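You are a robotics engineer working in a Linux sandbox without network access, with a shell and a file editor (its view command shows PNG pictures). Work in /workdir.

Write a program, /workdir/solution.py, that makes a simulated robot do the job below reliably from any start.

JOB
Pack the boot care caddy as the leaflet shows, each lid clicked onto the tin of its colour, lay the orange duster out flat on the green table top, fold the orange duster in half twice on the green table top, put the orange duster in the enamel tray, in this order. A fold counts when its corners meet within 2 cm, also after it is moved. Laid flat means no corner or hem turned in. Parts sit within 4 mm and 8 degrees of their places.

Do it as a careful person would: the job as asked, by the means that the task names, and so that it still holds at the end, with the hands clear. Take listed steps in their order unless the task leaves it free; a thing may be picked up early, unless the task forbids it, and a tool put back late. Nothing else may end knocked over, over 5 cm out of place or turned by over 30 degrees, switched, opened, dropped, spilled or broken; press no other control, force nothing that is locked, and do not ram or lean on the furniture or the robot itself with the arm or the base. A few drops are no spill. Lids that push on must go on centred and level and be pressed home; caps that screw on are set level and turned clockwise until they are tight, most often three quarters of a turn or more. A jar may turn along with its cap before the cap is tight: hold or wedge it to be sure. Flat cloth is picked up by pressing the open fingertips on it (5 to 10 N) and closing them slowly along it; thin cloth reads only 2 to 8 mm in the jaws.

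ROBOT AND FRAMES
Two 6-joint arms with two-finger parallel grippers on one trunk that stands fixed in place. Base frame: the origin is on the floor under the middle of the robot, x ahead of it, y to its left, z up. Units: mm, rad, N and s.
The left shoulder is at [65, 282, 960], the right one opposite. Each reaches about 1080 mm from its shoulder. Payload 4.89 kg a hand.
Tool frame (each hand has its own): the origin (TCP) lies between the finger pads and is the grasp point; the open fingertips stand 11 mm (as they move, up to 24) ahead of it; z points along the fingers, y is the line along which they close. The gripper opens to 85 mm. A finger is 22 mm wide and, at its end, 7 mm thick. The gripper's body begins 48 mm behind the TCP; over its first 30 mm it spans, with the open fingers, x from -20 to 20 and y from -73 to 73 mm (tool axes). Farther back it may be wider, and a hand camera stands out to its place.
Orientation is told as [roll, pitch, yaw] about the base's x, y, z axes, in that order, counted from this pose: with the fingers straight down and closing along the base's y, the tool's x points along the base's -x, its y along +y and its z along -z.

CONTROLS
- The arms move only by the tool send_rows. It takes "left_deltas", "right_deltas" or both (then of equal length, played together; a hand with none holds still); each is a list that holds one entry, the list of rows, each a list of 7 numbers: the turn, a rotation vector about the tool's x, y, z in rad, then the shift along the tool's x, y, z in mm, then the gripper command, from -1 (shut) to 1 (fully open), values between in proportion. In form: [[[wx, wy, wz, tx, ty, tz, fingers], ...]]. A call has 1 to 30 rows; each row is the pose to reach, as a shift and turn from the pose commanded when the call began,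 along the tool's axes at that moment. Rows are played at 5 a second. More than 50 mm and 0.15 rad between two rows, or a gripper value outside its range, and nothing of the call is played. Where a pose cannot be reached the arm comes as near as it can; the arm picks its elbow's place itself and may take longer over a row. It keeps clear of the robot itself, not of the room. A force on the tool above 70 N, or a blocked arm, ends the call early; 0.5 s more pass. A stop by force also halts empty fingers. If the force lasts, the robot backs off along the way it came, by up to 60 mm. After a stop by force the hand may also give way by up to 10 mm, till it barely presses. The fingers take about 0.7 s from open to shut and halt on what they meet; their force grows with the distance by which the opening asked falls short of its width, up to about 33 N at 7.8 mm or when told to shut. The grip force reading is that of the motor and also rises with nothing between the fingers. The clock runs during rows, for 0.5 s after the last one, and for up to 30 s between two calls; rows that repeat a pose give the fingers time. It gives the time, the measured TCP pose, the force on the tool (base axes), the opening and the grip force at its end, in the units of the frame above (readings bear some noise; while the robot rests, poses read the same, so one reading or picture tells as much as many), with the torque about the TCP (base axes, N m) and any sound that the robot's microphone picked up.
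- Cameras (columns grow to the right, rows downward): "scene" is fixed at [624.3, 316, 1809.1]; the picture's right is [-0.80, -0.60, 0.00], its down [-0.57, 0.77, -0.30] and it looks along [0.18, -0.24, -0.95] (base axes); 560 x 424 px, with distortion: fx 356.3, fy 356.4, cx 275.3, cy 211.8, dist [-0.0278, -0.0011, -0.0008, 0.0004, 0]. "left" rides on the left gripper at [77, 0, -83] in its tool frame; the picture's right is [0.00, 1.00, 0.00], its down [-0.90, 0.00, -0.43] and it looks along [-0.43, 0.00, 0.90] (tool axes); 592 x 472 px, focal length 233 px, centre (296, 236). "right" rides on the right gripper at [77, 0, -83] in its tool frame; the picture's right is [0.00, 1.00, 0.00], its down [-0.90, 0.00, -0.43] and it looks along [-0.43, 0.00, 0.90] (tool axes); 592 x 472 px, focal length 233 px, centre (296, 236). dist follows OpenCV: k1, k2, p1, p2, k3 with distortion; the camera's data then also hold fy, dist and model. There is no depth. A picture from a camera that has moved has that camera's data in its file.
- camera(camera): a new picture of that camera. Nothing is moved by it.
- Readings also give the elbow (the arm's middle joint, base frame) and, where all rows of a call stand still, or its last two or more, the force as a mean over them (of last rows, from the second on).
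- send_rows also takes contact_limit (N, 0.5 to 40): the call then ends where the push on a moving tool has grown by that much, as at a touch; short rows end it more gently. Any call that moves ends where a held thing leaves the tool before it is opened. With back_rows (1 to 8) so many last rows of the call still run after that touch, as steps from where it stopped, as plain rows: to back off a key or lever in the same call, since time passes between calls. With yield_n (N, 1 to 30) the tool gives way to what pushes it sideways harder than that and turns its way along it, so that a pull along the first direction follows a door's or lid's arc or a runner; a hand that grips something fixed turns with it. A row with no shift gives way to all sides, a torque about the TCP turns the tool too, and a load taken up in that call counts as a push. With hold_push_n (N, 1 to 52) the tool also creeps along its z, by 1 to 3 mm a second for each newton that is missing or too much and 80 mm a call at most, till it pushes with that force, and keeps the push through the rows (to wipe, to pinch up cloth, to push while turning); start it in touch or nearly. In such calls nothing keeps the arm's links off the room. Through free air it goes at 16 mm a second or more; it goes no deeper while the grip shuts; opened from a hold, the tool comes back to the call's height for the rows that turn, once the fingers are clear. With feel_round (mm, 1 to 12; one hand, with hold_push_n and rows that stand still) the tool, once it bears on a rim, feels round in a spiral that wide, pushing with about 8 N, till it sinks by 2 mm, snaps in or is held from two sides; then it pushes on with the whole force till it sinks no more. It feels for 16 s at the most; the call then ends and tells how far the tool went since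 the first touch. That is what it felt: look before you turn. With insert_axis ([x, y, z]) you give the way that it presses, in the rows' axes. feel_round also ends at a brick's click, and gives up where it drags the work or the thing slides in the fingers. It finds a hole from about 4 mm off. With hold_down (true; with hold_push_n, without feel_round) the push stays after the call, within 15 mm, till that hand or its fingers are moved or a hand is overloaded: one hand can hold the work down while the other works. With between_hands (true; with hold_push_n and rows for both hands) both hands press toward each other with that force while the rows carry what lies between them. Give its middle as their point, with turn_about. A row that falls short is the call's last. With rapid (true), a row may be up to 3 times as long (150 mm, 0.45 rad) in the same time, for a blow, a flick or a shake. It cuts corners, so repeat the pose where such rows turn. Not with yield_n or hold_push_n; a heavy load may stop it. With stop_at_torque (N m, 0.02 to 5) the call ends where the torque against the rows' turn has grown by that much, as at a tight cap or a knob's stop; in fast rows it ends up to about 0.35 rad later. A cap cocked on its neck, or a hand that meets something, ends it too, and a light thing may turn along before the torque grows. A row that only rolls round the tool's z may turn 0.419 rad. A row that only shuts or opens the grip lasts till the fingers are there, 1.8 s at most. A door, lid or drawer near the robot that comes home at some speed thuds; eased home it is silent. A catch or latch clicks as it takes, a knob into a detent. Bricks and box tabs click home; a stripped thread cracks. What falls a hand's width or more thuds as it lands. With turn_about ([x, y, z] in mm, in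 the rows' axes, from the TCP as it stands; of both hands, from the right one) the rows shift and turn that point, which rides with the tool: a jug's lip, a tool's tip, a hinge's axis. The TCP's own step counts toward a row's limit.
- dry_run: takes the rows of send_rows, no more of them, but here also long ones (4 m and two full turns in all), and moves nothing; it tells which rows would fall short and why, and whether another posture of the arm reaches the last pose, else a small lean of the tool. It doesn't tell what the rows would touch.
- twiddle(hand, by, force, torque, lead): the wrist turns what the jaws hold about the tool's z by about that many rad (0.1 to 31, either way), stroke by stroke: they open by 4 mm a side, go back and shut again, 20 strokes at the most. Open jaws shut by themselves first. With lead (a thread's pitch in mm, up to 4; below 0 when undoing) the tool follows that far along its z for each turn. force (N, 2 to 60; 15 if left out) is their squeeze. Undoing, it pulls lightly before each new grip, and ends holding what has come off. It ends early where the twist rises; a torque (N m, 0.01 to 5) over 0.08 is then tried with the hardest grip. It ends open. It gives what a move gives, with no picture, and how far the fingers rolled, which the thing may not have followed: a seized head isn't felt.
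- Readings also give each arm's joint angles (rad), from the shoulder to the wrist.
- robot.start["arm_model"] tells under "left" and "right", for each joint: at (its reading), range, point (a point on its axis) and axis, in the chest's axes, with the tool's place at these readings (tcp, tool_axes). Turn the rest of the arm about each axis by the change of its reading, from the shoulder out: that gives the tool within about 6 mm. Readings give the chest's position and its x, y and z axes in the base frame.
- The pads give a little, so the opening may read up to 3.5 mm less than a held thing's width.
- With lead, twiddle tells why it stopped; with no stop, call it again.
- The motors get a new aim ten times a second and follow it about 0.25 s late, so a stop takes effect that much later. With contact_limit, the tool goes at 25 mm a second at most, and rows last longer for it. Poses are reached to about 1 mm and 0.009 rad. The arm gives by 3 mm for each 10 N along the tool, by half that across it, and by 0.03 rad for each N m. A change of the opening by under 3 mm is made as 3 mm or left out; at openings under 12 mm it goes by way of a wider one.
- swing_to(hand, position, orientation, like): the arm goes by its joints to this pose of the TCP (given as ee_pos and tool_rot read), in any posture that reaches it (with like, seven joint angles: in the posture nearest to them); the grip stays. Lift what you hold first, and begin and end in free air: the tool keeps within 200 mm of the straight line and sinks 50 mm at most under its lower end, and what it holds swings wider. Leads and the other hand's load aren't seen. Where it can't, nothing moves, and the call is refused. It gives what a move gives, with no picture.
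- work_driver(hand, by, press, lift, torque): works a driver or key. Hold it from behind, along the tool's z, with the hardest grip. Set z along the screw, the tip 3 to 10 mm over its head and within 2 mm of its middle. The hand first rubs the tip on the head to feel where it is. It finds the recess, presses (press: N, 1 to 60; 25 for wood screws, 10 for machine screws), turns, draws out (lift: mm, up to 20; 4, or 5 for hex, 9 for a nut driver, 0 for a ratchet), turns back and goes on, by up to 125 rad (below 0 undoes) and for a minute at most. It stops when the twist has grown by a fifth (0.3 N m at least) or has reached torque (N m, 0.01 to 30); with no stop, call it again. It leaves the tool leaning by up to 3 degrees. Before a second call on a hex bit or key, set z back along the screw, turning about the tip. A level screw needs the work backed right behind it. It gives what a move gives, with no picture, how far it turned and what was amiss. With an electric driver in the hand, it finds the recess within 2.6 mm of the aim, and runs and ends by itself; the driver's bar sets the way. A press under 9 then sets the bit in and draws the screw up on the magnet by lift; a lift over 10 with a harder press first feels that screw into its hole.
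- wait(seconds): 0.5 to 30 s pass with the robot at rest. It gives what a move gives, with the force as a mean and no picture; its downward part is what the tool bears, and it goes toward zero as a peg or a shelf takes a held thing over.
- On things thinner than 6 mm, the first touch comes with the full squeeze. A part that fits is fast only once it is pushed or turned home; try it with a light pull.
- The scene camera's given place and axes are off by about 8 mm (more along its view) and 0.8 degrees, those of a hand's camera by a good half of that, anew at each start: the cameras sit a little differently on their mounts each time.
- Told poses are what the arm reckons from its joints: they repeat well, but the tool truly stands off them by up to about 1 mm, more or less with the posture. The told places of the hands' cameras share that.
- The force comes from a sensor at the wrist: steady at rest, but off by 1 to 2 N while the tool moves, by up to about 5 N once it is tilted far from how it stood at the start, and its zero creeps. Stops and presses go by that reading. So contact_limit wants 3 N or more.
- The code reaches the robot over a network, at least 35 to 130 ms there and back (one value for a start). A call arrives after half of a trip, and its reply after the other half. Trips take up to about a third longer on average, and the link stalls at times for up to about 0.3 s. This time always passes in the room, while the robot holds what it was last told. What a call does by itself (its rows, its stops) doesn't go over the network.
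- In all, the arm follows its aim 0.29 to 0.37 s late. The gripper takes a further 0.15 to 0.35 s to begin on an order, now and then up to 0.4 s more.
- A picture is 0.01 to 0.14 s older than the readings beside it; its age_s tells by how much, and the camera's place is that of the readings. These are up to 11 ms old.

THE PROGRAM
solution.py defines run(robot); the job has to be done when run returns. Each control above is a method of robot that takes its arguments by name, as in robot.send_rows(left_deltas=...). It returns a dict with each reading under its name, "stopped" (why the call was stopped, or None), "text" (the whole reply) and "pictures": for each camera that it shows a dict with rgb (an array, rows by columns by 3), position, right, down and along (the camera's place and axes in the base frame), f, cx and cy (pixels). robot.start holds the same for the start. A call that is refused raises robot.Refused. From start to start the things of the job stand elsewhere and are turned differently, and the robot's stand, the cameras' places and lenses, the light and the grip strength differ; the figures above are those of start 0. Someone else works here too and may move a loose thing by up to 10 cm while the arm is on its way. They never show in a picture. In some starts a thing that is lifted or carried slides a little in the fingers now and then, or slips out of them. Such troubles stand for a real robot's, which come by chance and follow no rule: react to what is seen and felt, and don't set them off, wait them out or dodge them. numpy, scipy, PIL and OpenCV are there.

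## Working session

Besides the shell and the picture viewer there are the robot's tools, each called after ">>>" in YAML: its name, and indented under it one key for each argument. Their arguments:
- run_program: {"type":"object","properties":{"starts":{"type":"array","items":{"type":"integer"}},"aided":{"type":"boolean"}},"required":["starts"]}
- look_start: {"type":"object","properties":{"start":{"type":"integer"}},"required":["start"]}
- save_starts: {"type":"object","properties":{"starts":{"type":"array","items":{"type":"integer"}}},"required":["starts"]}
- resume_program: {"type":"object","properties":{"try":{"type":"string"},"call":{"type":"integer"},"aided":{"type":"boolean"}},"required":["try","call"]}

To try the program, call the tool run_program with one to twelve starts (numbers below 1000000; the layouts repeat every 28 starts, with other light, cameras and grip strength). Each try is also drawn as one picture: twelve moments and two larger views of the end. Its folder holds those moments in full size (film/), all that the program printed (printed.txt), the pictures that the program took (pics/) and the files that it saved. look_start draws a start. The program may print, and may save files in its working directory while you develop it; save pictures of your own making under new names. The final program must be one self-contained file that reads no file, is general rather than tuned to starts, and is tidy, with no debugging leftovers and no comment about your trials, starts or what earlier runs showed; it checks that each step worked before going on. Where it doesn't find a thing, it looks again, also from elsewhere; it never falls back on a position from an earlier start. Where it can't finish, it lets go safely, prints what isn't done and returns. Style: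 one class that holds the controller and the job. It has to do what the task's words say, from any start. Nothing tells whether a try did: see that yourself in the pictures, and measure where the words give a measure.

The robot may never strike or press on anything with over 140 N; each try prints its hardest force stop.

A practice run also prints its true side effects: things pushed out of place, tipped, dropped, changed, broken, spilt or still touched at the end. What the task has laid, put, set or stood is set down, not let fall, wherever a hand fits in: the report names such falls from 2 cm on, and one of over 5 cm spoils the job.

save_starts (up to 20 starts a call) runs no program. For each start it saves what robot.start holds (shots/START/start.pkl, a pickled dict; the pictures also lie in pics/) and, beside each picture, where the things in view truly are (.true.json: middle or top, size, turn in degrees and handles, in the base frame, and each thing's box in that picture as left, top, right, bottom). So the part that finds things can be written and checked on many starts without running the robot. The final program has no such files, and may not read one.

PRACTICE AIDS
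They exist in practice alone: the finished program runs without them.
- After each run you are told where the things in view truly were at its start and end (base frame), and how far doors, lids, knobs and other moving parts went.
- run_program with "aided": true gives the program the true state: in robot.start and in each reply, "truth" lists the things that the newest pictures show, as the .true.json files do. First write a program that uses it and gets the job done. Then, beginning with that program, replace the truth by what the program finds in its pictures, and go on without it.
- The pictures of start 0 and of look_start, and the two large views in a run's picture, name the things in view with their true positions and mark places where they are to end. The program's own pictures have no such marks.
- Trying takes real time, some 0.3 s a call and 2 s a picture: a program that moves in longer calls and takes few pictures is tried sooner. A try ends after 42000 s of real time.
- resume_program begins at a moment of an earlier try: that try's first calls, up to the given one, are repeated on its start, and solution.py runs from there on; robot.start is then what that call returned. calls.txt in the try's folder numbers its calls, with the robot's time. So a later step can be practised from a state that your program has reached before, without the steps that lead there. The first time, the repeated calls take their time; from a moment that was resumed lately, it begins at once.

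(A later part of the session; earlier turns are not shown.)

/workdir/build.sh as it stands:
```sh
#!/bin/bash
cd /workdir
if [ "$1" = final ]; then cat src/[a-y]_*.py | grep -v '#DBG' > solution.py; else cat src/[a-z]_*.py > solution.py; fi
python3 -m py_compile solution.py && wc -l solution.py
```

```bash
cd /workdir; for s in 196 197 198 200 201 203 205 207 213 215 219 223; do echo "== $s"; grep -E 'ROUND|TROUBLE|bench' runs/044_start$s/dbg.txt | cut -c1-200 | awk '{k=$0; sub(/^ *[0-9]+ t=[0-9]+ r=[0-9]+/,"",k); if(k!=p) print; p=k}' | head -20; done
```

```text
== 196
156 t=254 r=483 bench [592.  52.] 8.53559193632006 25.15511901679834
159 t=260 r=494 ROUND done 0 open 0.28 top 82.0 pairs [ 58. 108. 137. 143. 184. 192.]
205 t=369 r=1129 ROUND done 0 open 0.7 top 37.0 pairs [188. 192. 232. 239. 281. 314.]
239 t=446 r=1494 ROUND done 0 open 0.74 top 18.0 pairs [109. 202. 273. 286. 295. 369.]
244 t=457 r=1516 TROUBLE the arms would meet 27 ['finish_duster', 'flatten', 'pinch_hem', 'pinch_corners', 'pinch', 'play']
247 t=464 r=1544 ROUND done 0 open 0.74 top 17.0 pairs [109. 203. 273. 287. 295. 371.]
252 t=474 r=1570 TROUBLE the arms would meet 27 ['finish_duster', 'flatten', 'pinch_hem', 'pinch_corners', 'pinch', 'play']
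255 t=481 r=1595 ROUND done 0 open 0.74 top 17.0 pairs [109. 204. 273. 288. 295. 371.]
260 t=491 r=1617 TROUBLE the arms would meet 27 ['finish_duster', 'flatten', 'pinch_hem', 'pinch_corners', 'pinch', 'play']
263 t=498 r=1638 ROUND done 0 open 0.74 top 17.0 pairs [109. 206. 273. 288. 294. 371.]
268 t=510 r=1661 TROUBLE the arms would meet 27 ['finish_duster', 'flatten', 'pinch_hem', 'pinch_corners', 'pinch', 'play']
271 t=516 r=1685 ROUND done 0 open 0.74 top 16.0 pairs [109. 207. 273. 288. 294. 372.]
276 t=527 r=1707 TROUBLE the arms would meet 27 ['finish_duster', 'flatten', 'pinch_hem', 'pinch_corners', 'pinch', 'play']
279 t=533 r=1728 ROUND done 0 open 0.74 top 16.0 pairs [109. 208. 273. 288. 294. 372.]
284 t=544 r=1748 TROUBLE the arms would meet 27 ['finish_duster', 'flatten', 'pinch_hem', 'pinch_corners', 'pinch', 'play']
287 t=551 r=1767 ROUND done 0 open 0.74 top 16.0 pairs [109. 209. 273. 288. 294. 372.]
292 t=560 r=1786 TROUBLE the arms would meet 27 ['finish_duster', 'flatten', 'pinch_hem', 'pinch_corners', 'pinch', 'play']
295 t=567 r=1808 ROUND done 0 open 0.74 top 16.0 pairs [109. 209. 273. 289. 294. 373.]
300 t=578 r=1828 TROUBLE the arms would meet 27 ['finish_duster', 'flatten', 'pinch_hem', 'pinch_corners', 'pinch', 'play']
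303 t=584 r=1853 ROUND done 0 open 0.74 top 16.0 pairs [109. 209. 273. 289. 294. 373.]
== 197
170 t=286 r=563 bench [592.  -8.] 5.297538676198995 32.65484654930277
173 t=292 r=572 ROUND done 0 open 0.27 top 79.0 pairs [ 62.  99. 124. 134. 174. 184.]
219 t=400 r=1202 ROUND done 0 open 0.59 top 47.0 pairs [127. 179. 260. 261. 276. 297.]
237 t=437 r=1393 ROUND done 0 open 0.26 top 49.0 pairs [109. 120. 124. 198. 211. 249.]
269 t=513 r=1934 TROUBLE the arms would meet 34 ['finish_duster', 'flatten', 'open_out', 'pinch_trailing', 'pinch_corners', 'pinch', 'touch_down', 'sweep', 'play']
270 t=515 r=1953 TROUBLE the arms would meet 18 ['finish_duster', 'put_down', 'let_go', 'rise', 'play']
270 t=515 r=1953 TROUBLE the arms would meet 18 ['finish_duster', 'see_duster', 'park', 'travel', 'move', 'play']
== 198
156 t=271 r=560 bench [596.  -8.] 8.368321546161022 25.310767440131027
159 t=278 r=570 ROUND done 0 open 0.28 top 75.0 pairs [ 68.  93. 120. 132. 183. 188.]
161 t=279 r=573 TROUBLE row 1 steps farther than a row can; nothing moved 34 ['finish_duster', 'flatten', 'open_out', 'lift_heap', 'hold_tray', 'sweep', 'play', 'f', 'call', '_answer']
163 t=281 r=576 ROUND done 0 open 0.28 top 75.0 pairs [ 68.  93. 120. 132. 183. 188.]
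165 t=283 r=581 TROUBLE row 1 steps farther than a row can; nothing moved 34 ['finish_duster', 'flatten', 'open_out', 'lift_heap', 'hold_tray', 'sweep', 'play', 'f', 'call', '_answer']
167 t=285 r=586 ROUND done 0 open 0.28 top 75.0 pairs [ 68.  93. 120. 132. 183. 188.]
169 t=287 r=589 TROUBLE row 1 steps farther than a row can; nothing moved 34 ['finish_duster', 'flatten', 'open_out', 'lift_heap', 'hold_tray', 'sweep', 'play', 'f', 'call', '_answer']
171 t=289 r=595 ROUND done 0 open 0.28 top 75.0 pairs [ 68.  93. 120. 132. 183. 188.]
173 t=291 r=598 TROUBLE row 1 steps farther than a row can; nothing moved 34 ['finish_duster', 'flatten', 'open_out', 'lift_heap', 'hold_tray', 'sweep', 'play', 'f', 'call', '_answer']
175 t=294 r=602 ROUND done 0 open 0.28 top 75.0 pairs [ 68.  93. 120. 132. 183. 188.]
177 t=296 r=604 TROUBLE row 1 steps farther than a row can; nothing moved 34 ['finish_duster', 'flatten', 'open_out', 'lift_heap', 'hold_tray', 'sweep', 'play', 'f', 'call', '_answer']
179 t=298 r=607 ROUND done 0 open 0.28 top 75.0 pairs [ 68.  93. 120. 132. 183. 188.]
181 t=299 r=611 TROUBLE row 1 steps farther than a row can; nothing moved 34 ['finish_duster', 'flatten', 'open_out', 'lift_heap', 'hold_tray', 'sweep', 'play', 'f', 'call', '_answer']
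183 t=301 r=615 ROUND done 0 open 0.28 top 75.0 pairs [ 68.  93. 120. 132. 183. 188.]
185 t=303 r=618 TROUBLE row 1 steps farther than a row can; nothing moved 34 ['finish_duster', 'flatten', 'open_out', 'lift_heap', 'hold_tray', 'sweep', 'play', 'f', 'call', '_answer']
187 t=305 r=623 ROUND done 0 open 0.28 top 75.0 pairs [ 68.  93. 120. 132. 183. 188.]
189 t=307 r=627 TROUBLE row 1 steps farther than a row can; nothing moved 34 ['finish_duster', 'flatten', 'open_out', 'lift_heap', 'hold_tray', 'sweep', 'play', 'f', 'call', '_answer']
191 t=308 r=632 ROUND done 0 open 0.28 top 75.0 pairs [ 68.  93. 120. 132. 183. 188.]
193 t=310 r=635 TROUBLE row 1 steps farther than a row can; nothing moved 34 ['finish_duster', 'flatten', 'open_out', 'lift_heap', 'hold_tray', 'sweep', 'play', 'f', 'call', '_answer']
195 t=312 r=640 ROUND done 0 open 0.28 top 75.0 pairs [ 68.  93. 120. 132. 183. 188.]
== 200
157 t=258 r=530 bench [ 592. -124.] 135.41706653226865 -23.0
166 t=276 r=562 bench [592.  -0.] 32.7602599801755 5.0
169 t=283 r=571 ROUND done 0 open 0.27 top 71.0 pairs [ 57.  95. 128. 139. 175. 180.]
213 t=393 r=1209 ROUND done 0 open 0.46 top 32.0 pairs [ 27. 152. 230. 233. 245. 258.]
218 t=403 r=1240 TROUBLE the arms would meet 27 ['finish_duster', 'flatten', 'pinch_hem', 'pinch_corners', 'pinch', 'play']
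221 t=410 r=1269 ROUND done 0 open 0.47 top 33.0 pairs [ 36. 156. 233. 250. 267. 271.]
237 t=445 r=1453 ROUND done 0 open 0.37 top 42.0 pairs [ 18. 113. 214. 218. 223. 231.]
277 t=533 r=2033 ROUND done 0 open 0.4 top 50.0 pairs [ 18.  45. 231. 239. 265. 275.]
295 t=567 r=2246 ROUND done 0 open 0.29 top 52.0 pairs [ 37.  38. 220. 230. 238. 253.]
311 t=600 r=2426 ROUND done 0 open 0.31 top 60.0 pairs [ 29.  42. 214. 224. 236. 242.]
327 t=632 r=2598 ROUND done 0 open 0.34 top 47.0 pairs [ 27.  59. 222. 232. 238. 253.]
350 t=686 r=2959 TROUBLE the hands cannot get at the duster 26 ['finish_duster', 'flatten', 'open_out', 'pinch_trailing', 'pinch_corners', 'pinch', 'touch_down']
355 t=695 r=2981 ROUND done 0 open 0.36 top 42.0 pairs [ 24.  70. 217. 237. 254. 276.]
371 t=729 r=3112 ROUND done 0 open 0.37 top 33.0 pairs [ 56.  67. 217. 226. 255. 275.]
387 t=764 r=3262 ROUND done 0 open 0.39 top 35.0 pairs [ 37. 131. 178. 179. 237. 256.]
403 t=796 r=3405 ROUND done 0 open 0.3 top 49.0 pairs [ 31. 142. 148. 168. 190. 191.]
441 t=886 r=3823 ROUND done 0 open 0.33 top 46.0 pairs [ 79.  85. 139. 209. 210. 267.]
472 t=961 r=4204 TROUBLE the duster is not in the fingers 18 ['finish_duster', 'flatten', 'spread', 'carry', 'check_grip']
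481 t=986 r=4293 ROUND done 0 open 0.39 top 38.0 pairs [ 76. 121. 144. 181. 209. 257.]
497 t=1022 r=4456 ROUND done 0 open 0.47 top 33.0 pairs [ 93. 133. 159. 209. 217. 239.]
== 201
165 t=282 r=555 bench [592. -28.] 156.00523134832187 -30.155546486858256
174 t=302 r=585 bench [592.  40.] 8.04657307679092 25.319355402760134
177 t=309 r=597 ROUND done 0 open 0.26 top 60.0 pairs [ 61.  80. 142. 169. 175. 175.]
221 t=418 r=1272 ROUND done 0 open 0.34 top 41.0 pairs [ 52. 105. 117. 168. 197. 248.]
259 t=514 r=1874 ROUND done 0 open 0.28 top 53.0 pairs [ 28. 106. 150. 178. 185. 209.]
282 t=569 r=2332 TROUBLE the hands cannot get at the duster 26 ['finish_duster', 'flatten', 'open_out', 'pinch_trailing', 'pinch_corners', 'pinch', 'touch_down']
287 t=579 r=2353 ROUND done 0 open 0.32 top 36.0 pairs [ 30. 129. 167. 176. 224. 230.]
325 t=672 r=2863 ROUND done 0 open 0.76 top 28.0 pairs [177. 214. 231. 237. 251. 345.]
351 t=735 r=3052 ROUND done 0 open 0.92 top 21.0 pairs [193. 245. 248. 290. 324. 358.]
377 t=794 r=3236 ROUND done 0 open 0.85 top 20.0 pairs [190. 245. 270. 287. 318. 374.]
386 t=816 r=3311 TROUBLE the duster is not in the fingers 18 ['finish_duster', 'flatten', 'spread', 'carry', 'check_grip']
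395 t=839 r=3382 ROUND done 0 open 0.34 top 59.0 pairs [ 70.  97. 133. 150. 168. 262.]
411 t=878 r=3529 ROUND done 0 open 0.6 top 33.0 pairs [109. 198. 222. 253. 276. 313.]
427 t=915 r=3659 ROUND done 0 open 0.56 top 36.0 pairs [107. 204. 224. 245. 264. 288.]
473 t=1027 r=4138 ROUND done 0 open 0.8 top 29.0 pairs [208. 235. 260. 263. 308. 373.]
== 203
178 t=306 r=664 bench [592. -60.] 130.05035385041427 -22.48528137423866
187 t=324 r=696 bench [592.  -0.] 18.760268996991392 9.0
190 t=332 r=706 ROUND done 0 open 0.23 top 77.0 pairs [ 68.  91. 106. 148. 158. 162.]
236 t=439 r=1318 ROUND done 0 open 0.72 top 39.0 pairs [186. 215. 229. 249. 290. 326.]
236 t=439 r=1318 TROUBLE the arms would meet 33 ['finish_duster', 'flatten', 'open_out', 'lift_heap', 'pinch_corners', 'pinch', 'touch_down', 'sweep', 'play']
238 t=441 r=1321 ROUND done 0 open 0.72 top 39.0 pairs [186. 215. 229. 249. 290. 326.]
243 t=453 r=1368 TROUBLE the arms would meet 22 ['finish_duster', 'flatten', 'open_out', 'lift_heap', 'carry', 'sweep', 'play']
248 t=462 r=1399 ROUND done 0 open 0.74 top 37.0 pairs [186. 213. 247. 257. 308. 326.]
248 t=462 r=1399 TROUBLE the arms would meet 33 ['finish_duster', 'flatten', 'open_out', 'lift_heap', 'pinch_corners', 'pinch', 'touch_down', 'sweep', 'play']
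250 t=464 r=1403 ROUND done 0 open 0.74 top 37.0 pairs [186. 213. 247. 257. 308. 326.]
255 t=477 r=1447 TROUBLE the arms would meet 22 ['finish_duster', 'flatten', 'open_out', 'lift_heap', 'carry', 'sweep', 'play']
256 t=480 r=1461 TROUBLE the arms would meet 18 ['finish_duster', 'put_down', 'let_go', 'rise', 'play']
256 t=480 r=1462 TROUBLE the arms would meet 18 ['finish_duster', 'see_duster', 'park', 'travel', 'move', 'play']
== 205
156 t=263 r=529 bench [593.1  -1. ] 5.487493212695659 35.568766045659345
159 t=270 r=540 ROUND done 0 open 0.28 top 72.0 pairs [ 54.  95. 120. 156. 160. 167.]
213 t=399 r=1250 ROUND done 0 open 0.85 top 24.0 pairs [235. 247. 263. 285. 341. 387.]
251 t=493 r=1846 ROUND done 0 open 0.54 top 37.0 pairs [107. 155. 236. 241. 245. 249.]
251 t=493 r=1846 TROUBLE the arms would meet 33 ['finish_duster', 'flatten', 'open_out', 'lift_heap', 'pinch_corners', 'pinch', 'touch_down', 'sweep', 'play']
253 t=494 r=1850 ROUND done 0 open 0.54 top 37.0 pairs [107. 155. 236. 241. 245. 249.]
258 t=507 r=1895 TROUBLE the arms would meet 22 ['finish_duster', 'flatten', 'open_out', 'lift_heap', 'carry', 'sweep', 'play']
259 t=510 r=1916 TROUBLE the arms would meet 18 ['finish_duster', 'put_down', 'let_go', 'rise', 'play']
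259 t=510 r=1916 TROUBLE the arms would meet 18 ['finish_duster', 'see_duster', 'park', 'travel', 'move', 'play']
== 207
183 t=301 r=583 TROUBLE the tray is not to be seen 10 ['finish_duster', 'prepare_bench', 'see_tray']
== 213
170 t=288 r=532 TROUBLE the tray is not to be seen 10 ['finish_duster', 'prepare_bench', 'see_tray']
== 215
176 t=290 r=572 TROUBLE the tray is not to be seen 10 ['finish_duster', 'prepare_bench', 'see_tray']
344 t=521 r=936 bench [592. 104.] 8.582478465703488 32.1677974864543
347 t=528 r=948 ROUND done 0 open 0.27 top 72.0 pairs [ 65.  92. 113. 125. 174. 196.]
387 t=624 r=1561 ROUND done 0 open 0.81 top 25.0 pairs [188. 215. 219. 272. 303. 324.]
421 t=703 r=1917 ROUND done 1 open 0.99 top 8.0 pairs [285. 292. 293. 294. 411. 412.]
438 t=742 r=2085 ROUND done 2 open 0.53 top 22.0 pairs [ 17.  22. 279. 290. 296. 307.]
446 t=767 r=2173 TROUBLE the duster's crease was not caught 13 ['finish_duster', 'fold_second', 'fold', 'pinch_crease']
449 t=774 r=2185 ROUND done 2 open 0.5 top 26.0 pairs [ 16.  21. 256. 264. 277. 285.]
457 t=799 r=2296 TROUBLE the duster's crease was not caught 13 ['finish_duster', 'fold_second', 'fold', 'pinch_crease']
460 t=806 r=2308 ROUND done 0 open 0.48 top 31.0 pairs [ 16.  20. 237. 246. 257. 265.]
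469 t=828 r=2405 TROUBLE the duster is not in the fingers 18 ['finish_duster', 'flatten', 'spread', 'carry', 'check_grip']
477 t=846 r=2477 ROUND done 0 open 0.35 top 43.0 pairs [ 67.  84. 140. 157. 216. 297.]
489 t=877 r=2633 TROUBLE the arms would meet 34 ['finish_duster', 'flatten', 'open_out', 'pinch_trailing', 'pinch_corners', 'pinch', 'touch_down', 'sweep', 'play']
490 t=879 r=2643 TROUBLE the arms would meet 18 ['finish_duster', 'put_down', 'let_go', 'rise', 'play']
499 t=894 r=2667 ROUND done 0 open 0.24 top -687.0 pairs [ 40. 107. 148. 149. 212. 219.]
528 t=966 r=2776 TROUBLE the hands cannot get at the duster 26 ['finish_duster', 'flatten', 'open_out', 'pinch_trailing', 'pinch_corners', 'pinch', 'touch_down']
533 t=976 r=2788 ROUND done 0 open 0.24 top -687.0 pairs [ 40. 107. 148. 149. 212. 219.]
555 t=1027 r=2856 TROUBLE the duster is not in the fingers 18 ['finish_duster', 'flatten', 'open_out', 'lift_heap', 'carry', 'check_grip']
560 t=1039 r=2869 ROUND done 0 open 0.24 top -687.0 pairs [ 40. 107. 148. 149. 212. 219.]
== 219
166 t=293 r=578 bench [592.  -0.] 130.77781106586792 -23.0
175 t=312 r=610 bench [592.  -0.] 7.7778110658679225 25.0
178 t=319 r=619 ROUND done 0 open 0.28 top 72.0 pairs [ 76. 116. 120. 151. 183. 197.]
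222 t=436 r=1263 ROUND done 0 open 0.5 top 36.0 pairs [130. 153. 183. 208. 254. 283.]
222 t=436 r=1263 TROUBLE the arms would meet 33 ['finish_duster', 'flatten', 'open_out', 'lift_heap', 'pinch_corners', 'pinch', 'touch_down', 'sweep', 'play']
224 t=438 r=1267 ROUND done 0 open 0.5 top 36.0 pairs [130. 153. 183. 208. 254. 283.]
229 t=450 r=1321 TROUBLE the arms would meet 22 ['finish_duster', 'flatten', 'open_out', 'lift_heap', 'carry', 'sweep', 'play']
230 t=453 r=1341 TROUBLE the arms would meet 18 ['finish_duster', 'put_down', 'let_go', 'rise', 'play']
230 t=453 r=1341 TROUBLE the arms would meet 18 ['finish_duster', 'see_duster', 'park', 'travel', 'move', 'play']
== 223
183 t=313 r=605 TROUBLE the tray is not to be seen 10 ['finish_duster', 'prepare_bench', 'see_tray']
```

```bash
cd /workdir && python3 mont.py v/a.png 5 0.8 $(ls runs/044_start196/cloth_*.png | head -5) $(ls runs/044_start197/cloth_*.png | head -5) $(ls runs/044_start203/cloth_*.png | head -5) $(ls runs/044_start219/cloth_*.png | head -5); for s in 196 197 203 219; do ls runs/044_start$s/cloth_*.png | head -6 | xargs -n1 basename | tr '\n' ' '; echo; done; cat mont.py
```

```text
cloth_159.png cloth_176.png cloth_188.png cloth_203.png cloth_205.png cloth_229.png 
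cloth_173.png cloth_190.png cloth_202.png cloth_217.png cloth_219.png cloth_235.png 
cloth_190.png cloth_207.png cloth_219.png cloth_234.png cloth_236.png cloth_238.png 
cloth_178.png cloth_195.png cloth_207.png cloth_222.png cloth_224.png 
import sys,cv2,numpy as np
def mont(files,cols,out,scale=1.0,labels=None):
    ims=[cv2.imread(f) if isinstance(f,str) else f for f in files]
    ims=[cv2.resize(i,None,fx=scale,fy=scale,interpolation=cv2.INTER_CUBIC if scale>1 else cv2.INTER_AREA) for i in ims]
    h=max(i.shape[0] for i in ims);w=max(i.shape[1] for i in ims)
    rows=(len(ims)+cols-1)//cols
    M=np.zeros((rows*h,cols*w,3),np.uint8)
    for k,i in enumerate(ims):
        i=i.copy()
        if labels is not None: cv2.putText(i,str(labels[k]),(5,18),0,0.6,(255,255,0),2)
        M[k//cols*h:k//cols*h+i.shape[0],k%cols*w:k%cols*w+i.shape[1]]=i
    cv2.imwrite(out,M)
if __name__=='__main__':
    out=sys.argv[1];cols=int(sys.argv[2]);sc=float(sys.argv[3])
    mont(sys.argv[4:],cols,out,sc,[f.replace('/pics','')[-24:] for f in sys.argv[4:]])
```

View /workdir/v/a.png

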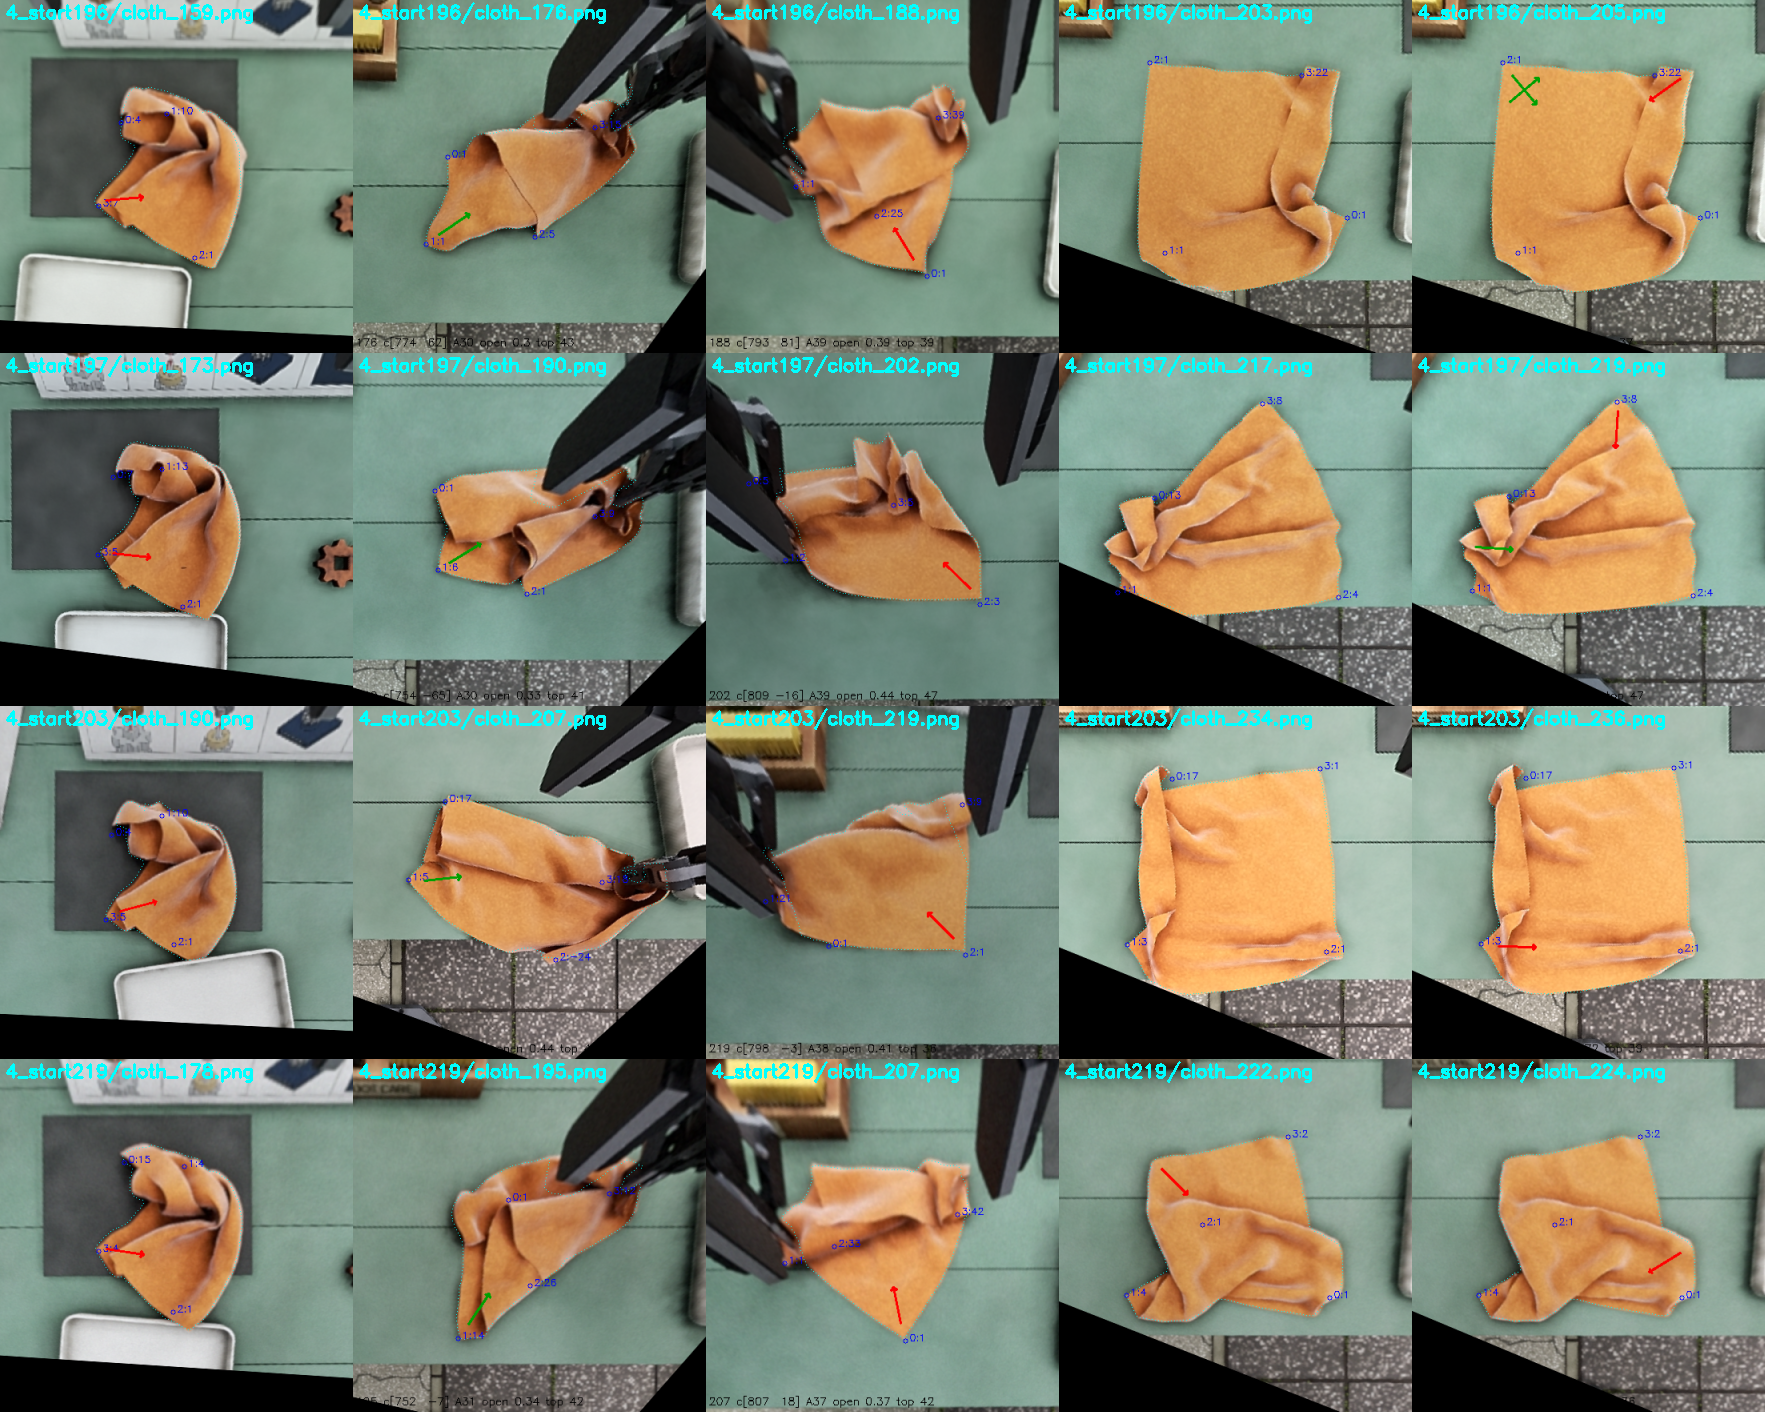

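```bash
cd /workdir && python3 mont.py v/a.png 6 0.68 $(ls runs/044_start201/cloth_*.png | head -30)
```

```text
(no output)
```

View /workdir/v/a.png

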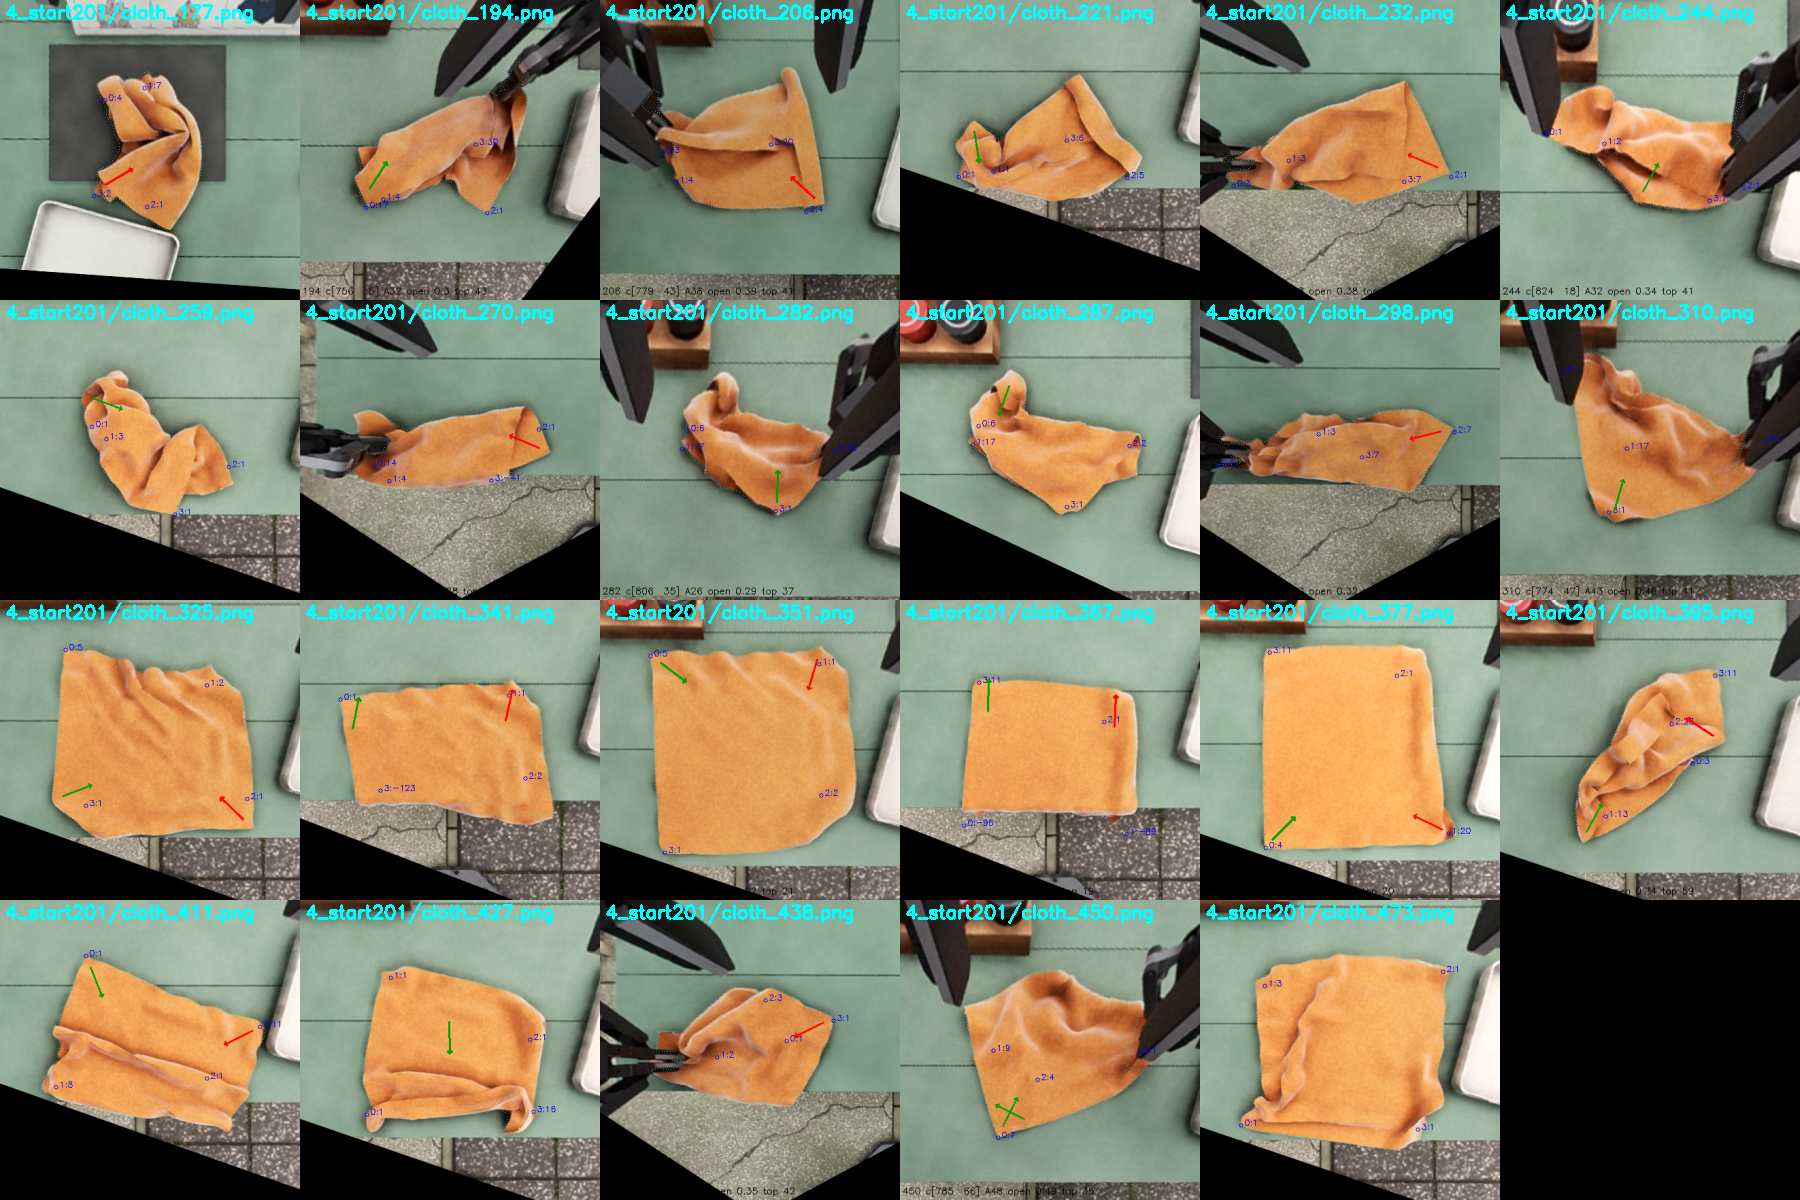

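```bash
cd /workdir && sed -n '/^325 /,/^386 /p' runs/044_start201/dbg.txt | grep -v 'force on the tool changed' | cut -c1-230; ls runs/044_start201/pics | tr '\n' ' ' | tail -c 900
```

```text
325 t=672 r=2863 CLOTH area 67691 centre [720.2  49.6] cut False open 0.76 top 768.0 [[867, 174, 745], [815, -34, 742], [648, -93, 741], [638, 144, 741]] @ 325
325 t=672 r=2863 frame -4.5 274 299 fill 0.825 miss 58 blunt [1.5 1.5 0.7 2.6] [ 91. 126.  99. 122.]
325 t=672 r=2863 ROUND done 0 open 0.76 top 28.0 pairs [177. 214. 231. 237. 251. 345.]
325 t=672 r=2863 hem [ 604.1 -101. ] [842.1 -35.5] 247 36 105
325 t=672 r=2863 hem [842.1 -35.5] [864.6 174.6] 211 18 125
325 t=672 r=2863 hem [864.6 174.6] [644.1 195.6] 221 2 99
325 t=672 r=2863 hem [644.1 195.6] [ 604.1 -101. ] 299 44 60
325 t=672 r=2863 stance {'left': (21, 0), 'right': (-45, 0)} 2
330 t=683 r=2884 pressed left tip [659.2 156.2 737.9] F [-2.  -0.4  8.7] w 48.5 | right tip [633.8 -69.9 738.5] F [ 0.5 -0.5  7.3] w 48.5 |
331 t=687 r=2905 pinched left tip [668.4 134.5 741.4] F [-0.1  0.5  5.6] w 3.1 | right tip [650.6 -52.9 741.5] F [-0.6 -1.8  7. ] w 2.4 |
334 t=694 r=2948 taut left tip [ 868.2  141.  1034.6] F [-0.1 -2.6 -1.2] w 3.1 | right tip [ 865.9  -59.1 1035.5] F [ 0.5  2.2 -0.5] w 1.9 |
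335 t=694 r=2949 hang left tip [ 868.2  141.  1034.6] F [-0.1 -2.6 -1.2] w 3.1 | right tip [ 865.9  -59.1 1035.5] F [ 0.5  2.2 -0.5] w 1.9 |
335 t=694 r=2949 CLOTH None open 0.21 top 1053.0 [[889, 207, 886], [900, -46, 859], [902, -70, 979], [864, 126, 1027]] @ 335
336 t=699 r=2972 laid left tip [573.3 140.2 762.3] F [ 0.7 -2.3 -0.7] w 3.1 | right tip [572.  -58.8 761.3] F [1.3 2.8 0. ] w 1.9 |
341 t=708 r=2994 CLOTH area 50923 centre [665.   49.2] cut False open 0.6 top 760.0 [[739, 210, 741], [745, -38, 741], [623, -62, 742], [605, 151, 617]] @ 341
341 t=708 r=2994 stance {'left': (78, 0), 'right': (77, 0)} 3
347 t=726 r=3038 slid left tip [878.8 152.6 740.4] F [-1.4  0.2  5.3] w 0.0 | right tip [878.4 -72.  740.2] F [-0.3  1.3  3.8] w 0.0 |
351 t=735 r=3052 CLOTH area 81222 centre [761.9  28.8] cut False open 0.92 top 761.0 [[900, 175, 745], [888, -73, 741], [695, -76, 742], [611, 154, 741]] @ 351
351 t=735 r=3052 frame 2.2 303 295 fill 0.908 miss 55 blunt [0.8 0.5 6.6] [120.  97.  93.]
351 t=735 r=3052 ROUND done 0 open 0.92 top 21.0 pairs [193. 245. 248. 290. 324. 358.]
351 t=735 r=3052 hem [912.7 -75.8] [901.4 174.5] 251 9 72
351 t=735 r=3052 hem [901.4 174.5] [613.7 156.6] 288 5 28
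351 t=735 r=3052 stance {'left': (-37, 0), 'right': (73, 0)} 2
356 t=745 r=3067 pressed left tip [876.4 140.8 737.8] F [-1.5 -0.1  6. ] w 48.5 | right tip [873.1 -63.4 738.3] F [ 1.2 -0.2  6.1] w 48.7 |
357 t=749 r=3085 pinched left tip [862.5 122.2 740.5] F [1.7 1.1 6.9] w 2.9 | right tip [850.7 -56.8 741.1] F [2.8 0.  5.9] w 2.9 |
360 t=757 r=3131 taut left tip [ 867.4  131.  1035.2] F [ 0.  -2.9 -0.7] w 2.4 | right tip [ 866.3  -50.7 1035.2] F [-0.3  2.3 -0.7] w 2.4 |
361 t=757 r=3132 hang left tip [ 867.4  131.  1035.2] F [ 0.  -2.9 -0.7] w 2.4 | right tip [ 866.3  -50.7 1035.2] F [-0.3  2.3 -0.7] w 2.4 |
361 t=757 r=3132 CLOTH None open 0.15 top 1060.0 [[867, 133, 1021], [854, -46, 1015], [754, -45, 821], [861, 164, 806]] @ 361
362 t=761 r=3158 laid left tip [572.5 129.1 762.1] F [ 0.4 -0.7 -0.5] w 2.4 | right tip [571.7 -46.6 761.9] F [ 0.6 -0.3  0.2] w 2.4 |
367 t=770 r=3179 CLOTH area 46410 centre [676.   46.7] cut False open 0.56 top 759.0 [[565, 173, 644], [552, -66, 651], [717, -33, 741], [775, 151, 751]] @ 367
367 t=770 r=3179 stance {'left': (-91, 0), 'right': (88, 0)} 3
373 t=786 r=3222 slid left tip [879.2 133.7 740.5] F [-0.8 -0.5  2.9] w 0.0 | right tip [878.6 -53.1 741.9] F [-0.9  0.5  4.2] w 0.0 |
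377 t=794 r=3236 CLOTH area 74427 centre [753.8  31.7] cut False open 0.85 top 760.0 [[610, 156, 744], [631, -113, 760], [863, -37, 741], [897, 150, 751]] @ 377
377 t=794 r=3236 frame 1.9 298 281 fill 0.889 miss 43 blunt [7.5 0.5 5.  4.5] [ 80. 127.  89.  90.]
377 t=794 r=3236 ROUND done 0 open 0.85 top 20.0 pairs [190. 245. 270. 287. 318. 374.]
377 t=794 r=3236 hem [ 628.2 -121.5] [893.4 -74.1] 269 9 64
377 t=794 r=3236 hem [893.4 -74.1] [903.8 157.7] 232 11 98
377 t=794 r=3236 hem [903.8 157.7] [608.6 158.7] 295 4 19
377 t=794 r=3236 hem [608.6 158.7] [ 628.2 -121.5] 281 11 46
377 t=794 r=3236 stance {'left': (44, 0), 'right': (-26, 0)} 2
382 t=805 r=3255 pressed left tip [637.8 128.8 737.7] F [-1.5 -0.5  6.4] w 48.7 | right tip [646.6 -82.7 737.5] F [-1.   0.2  6.9] w 48.7 |
383 t=808 r=3272 pinched left tip [655.1 112.5 740.7] F [-0.6  1.   6.1] w 1.7 | right tip [657.1 -62.5 740.7] F [-0.1 -2.7  7.6] w 3.1 |
386 t=816 r=3311 TROUBLE the duster is not in the fingers 18 ['finish_duster', 'flatten', 'spread', 'carry', 'check_grip']
eft.png 206_left.json 206_left.png 209_right.json 209_right.png 229_left.json 229_left.png 242_right.json 242_right.png 252_scene.json 252_scene.png 258_left.json 258_left.png 270_right.json 270_right.png 284_left.json 284_left.png 293_scene.json 293_scene.png 299_left.json 299_left.png 311_right.json 311_right.png 324_left.json 324_left.png 329_left.json 329_left.png 341_right.json 341_right.png 354_left.json 354_left.png 364_scene.json 364_scene.png 370_left.json 370_left.png 381_scene.json 381_scene.png 387_left.json 387_left.png 398_left.json 398_left.png 408_scene.json 408_scene.png 414_left.json 414_left.png 424_left.json 424_left.png 443_left.json 443_left.png 454_scene.json 454_scene.png 460_left.json 460_left.png 470_scene.json 470_scene.png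 476_left.json 476_left.png 487_right.json 487_right.png 500_left.json 500_left.png 518_scene.json 518_scene.png 524_left.json 524_left.png 
```

```bash
cd /workdir && cat dev/res.sh dev/lab2.py; ls -t dev | head -20; cat $(ls -t dev/*.tmpl | head -1); sed -n 1,162p src/d_survey.py | grep -n -A22 'def look_at'; ls runs | tr '\n' ' ' | cut -c1-1500; nproc
```

```text
#!/bin/bash
# res.sh EXPFILE RUN... : solution for resumed tries (state of the last look of each run)
cd /workdir; ./build.sh >/dev/null
X=$1; shift
python3 - "$@" >> solution.py <<'P'
import sys,pickle,base64
S={}
for r in sys.argv[1:]:
    r,_,c=r.partition(':')
    L=pickle.load(open(f'/workdir/runs/{r}/log.pkl','rb')); e=L[-1]
    lines=[l.split() for l in open(f'/workdir/runs/{r}/calls.txt') if l.split() and l.split()[0].isdigit()]
    t=float([l for l in lines if not c or l[0]==c][-1][1])
    S[t]=dict(mount=e['mount'],things=e['things'],packed=e['packed'],table=e['table'],table_colour=e['colour'],calibrated=set(e['mount']),**e.get('extra',{}))
print('STATE=',repr(base64.b64encode(pickle.dumps(S)).decode()))
P
cat $X >> solution.py; python3 -m py_compile solution.py
def snap(j,tag,hands=('right',),box=(200,380,206,386)):
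    for h in hands:
        v=j.look(h); a,b,c,d=box
        im=cv2.resize(np.ascontiguousarray(np.asarray(v.lens['rgb'])[a:b,c:d,::-1]),(440,440),interpolation=cv2.INTER_CUBIC)
        cv2.imwrite(f'near_{j.robot.n:03}.png',cv2.putText(im,h+' '+tag,(3,432),0,.6,(0,255,255),1))
    d=TRUTH['orange duster']; j.P('SNAP',tag,'open',d['lies_open'],'top',d['top_z']-740,(DT()-(0,0,740)).astype(int).tolist(),'@',d['call'])
def wrapsnap(name,after=True,hands=('right',),box=(170,350,206,386)):
    f=getattr(Job,name)
    def g(s,*a,**k):
        r=f(s,*a,**k); snap(s,name,hands,box); return r
    setattr(Job,name,g)
HANG=False
cur.py
x16.tmpl
x15.tmpl
x14.tmpl
t16.py
x13.tmpl
x12.tmpl
x11.tmpl
x10.tmpl
x.sh
x9.tmpl
x8.py
lab2.py
t15.py
f_cloth_v1.txt
x7.py
lab.py
show.sh
t14.py
x6.py
def spreadof(j,tag):
    j.look('right'); c=DT(); u=j.bench.ahead
    j.P(tag,'along',((c[:,:2]-c[3,:2])@u).round(),'across',((c[:,:2]-c[3,:2])@(-u[1],u[0])).round(),'z',c[:,2]-740,'max',round(np.linalg.norm(c[:,None]-c,axis=-1).max()),'top',TRUTH['orange duster']['top_z']-740,'w',j.width('right'))
def experiment(j):
    Job.dbg_hang=lambda s:spreadof(s,'hang')
    j.fold_second(j.see_duster())
    s=j.see_duster(); j.dbg_round(j.progress(s,2))
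    for _ in range(N):
        j.stow(s)
        s=j.see_duster(); j.dbg_round(j.progress(s,3))
6:    def look_at(self, hand, target, distance, twist=0.0, opening=None):
7-        """Takes a picture of a place from above, with the hand twisted so far from the arm's heading."""
8-        bearing = self.posture(hand, (target, tool_axes(0)))[1]
9-        outward = spin(bearing)[:, 1]
10-        for lean in np.radians(np.arange(0, 60, 4)):
11-            axes = turn(-lean * outward) @ tool_axes(bearing + twist)
12-            pose = target - axes @ (distance * np.array([-0.17, 0, 0.985]) + LENS), axes
13-            pose = raised(pose, max(TABLE + 135 - pose[0][2], 0))
14-            if self.reaches(hand, pose, 5):
15-                break
16-        while self.table and self.room(pose, 85, {}) < 25:
17-            pose = pose[0] - 10 * self.table.axes[:, 1], pose[1]
18-        self.travel(hand, pose, TABLE + 135, opening=opening, settle=2)
19-        return self.look(hand)
20-
21-    def bare_table(self, views, places):
22-        """Where any of the views shows the green of the table."""
23-        bare = np.zeros(places.shape[:2], bool)
24-        for view in views:
25-            tone, shown = self.plan_view(view, places, TABLE)
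26-            green = shown & (self.likeness(tone, "table") > 0.8)
27-            bare |= ndimage.binary_opening(green, iterations=2)
28-        return bare
003_start0 004_start8 006_start15 006_start43 007_start0 007_start16 007_start26 007_start27 007_start5 007_start6 008_start113 008_start114 008_start115 008_start116 008_start119 008_start121 008_start122 008_start123 008_start124 008_start125 008_start126 008_start133 009_start113 010_start113 011_start113 012_start10 012_start11 012_start15 012_start16 012_start2 012_start21 012_start23 012_start25 012_start26 012_start4 012_start6 012_start7 013_start1 013_start11 013_start23 013_start25 014_start115 015_start126 016_start126 017_start126 018_start126 019_start126 020_start126 021_start126 022_start126 023_start126 024_start126 025_start126 026_start126 027_start126 028_start126 029_start126 030_start126 031_start126 032_start126 033_start126 034_start126 035_start126 036_start126 037_start126 038_start115 039_start115 040_start115 041_start115 042_start115 043_start115 044_start196 044_start197 044_start198 044_start200 044_start201 044_start203 044_start205 044_start207 044_start213 044_start215 044_start219 044_start223 
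2
```

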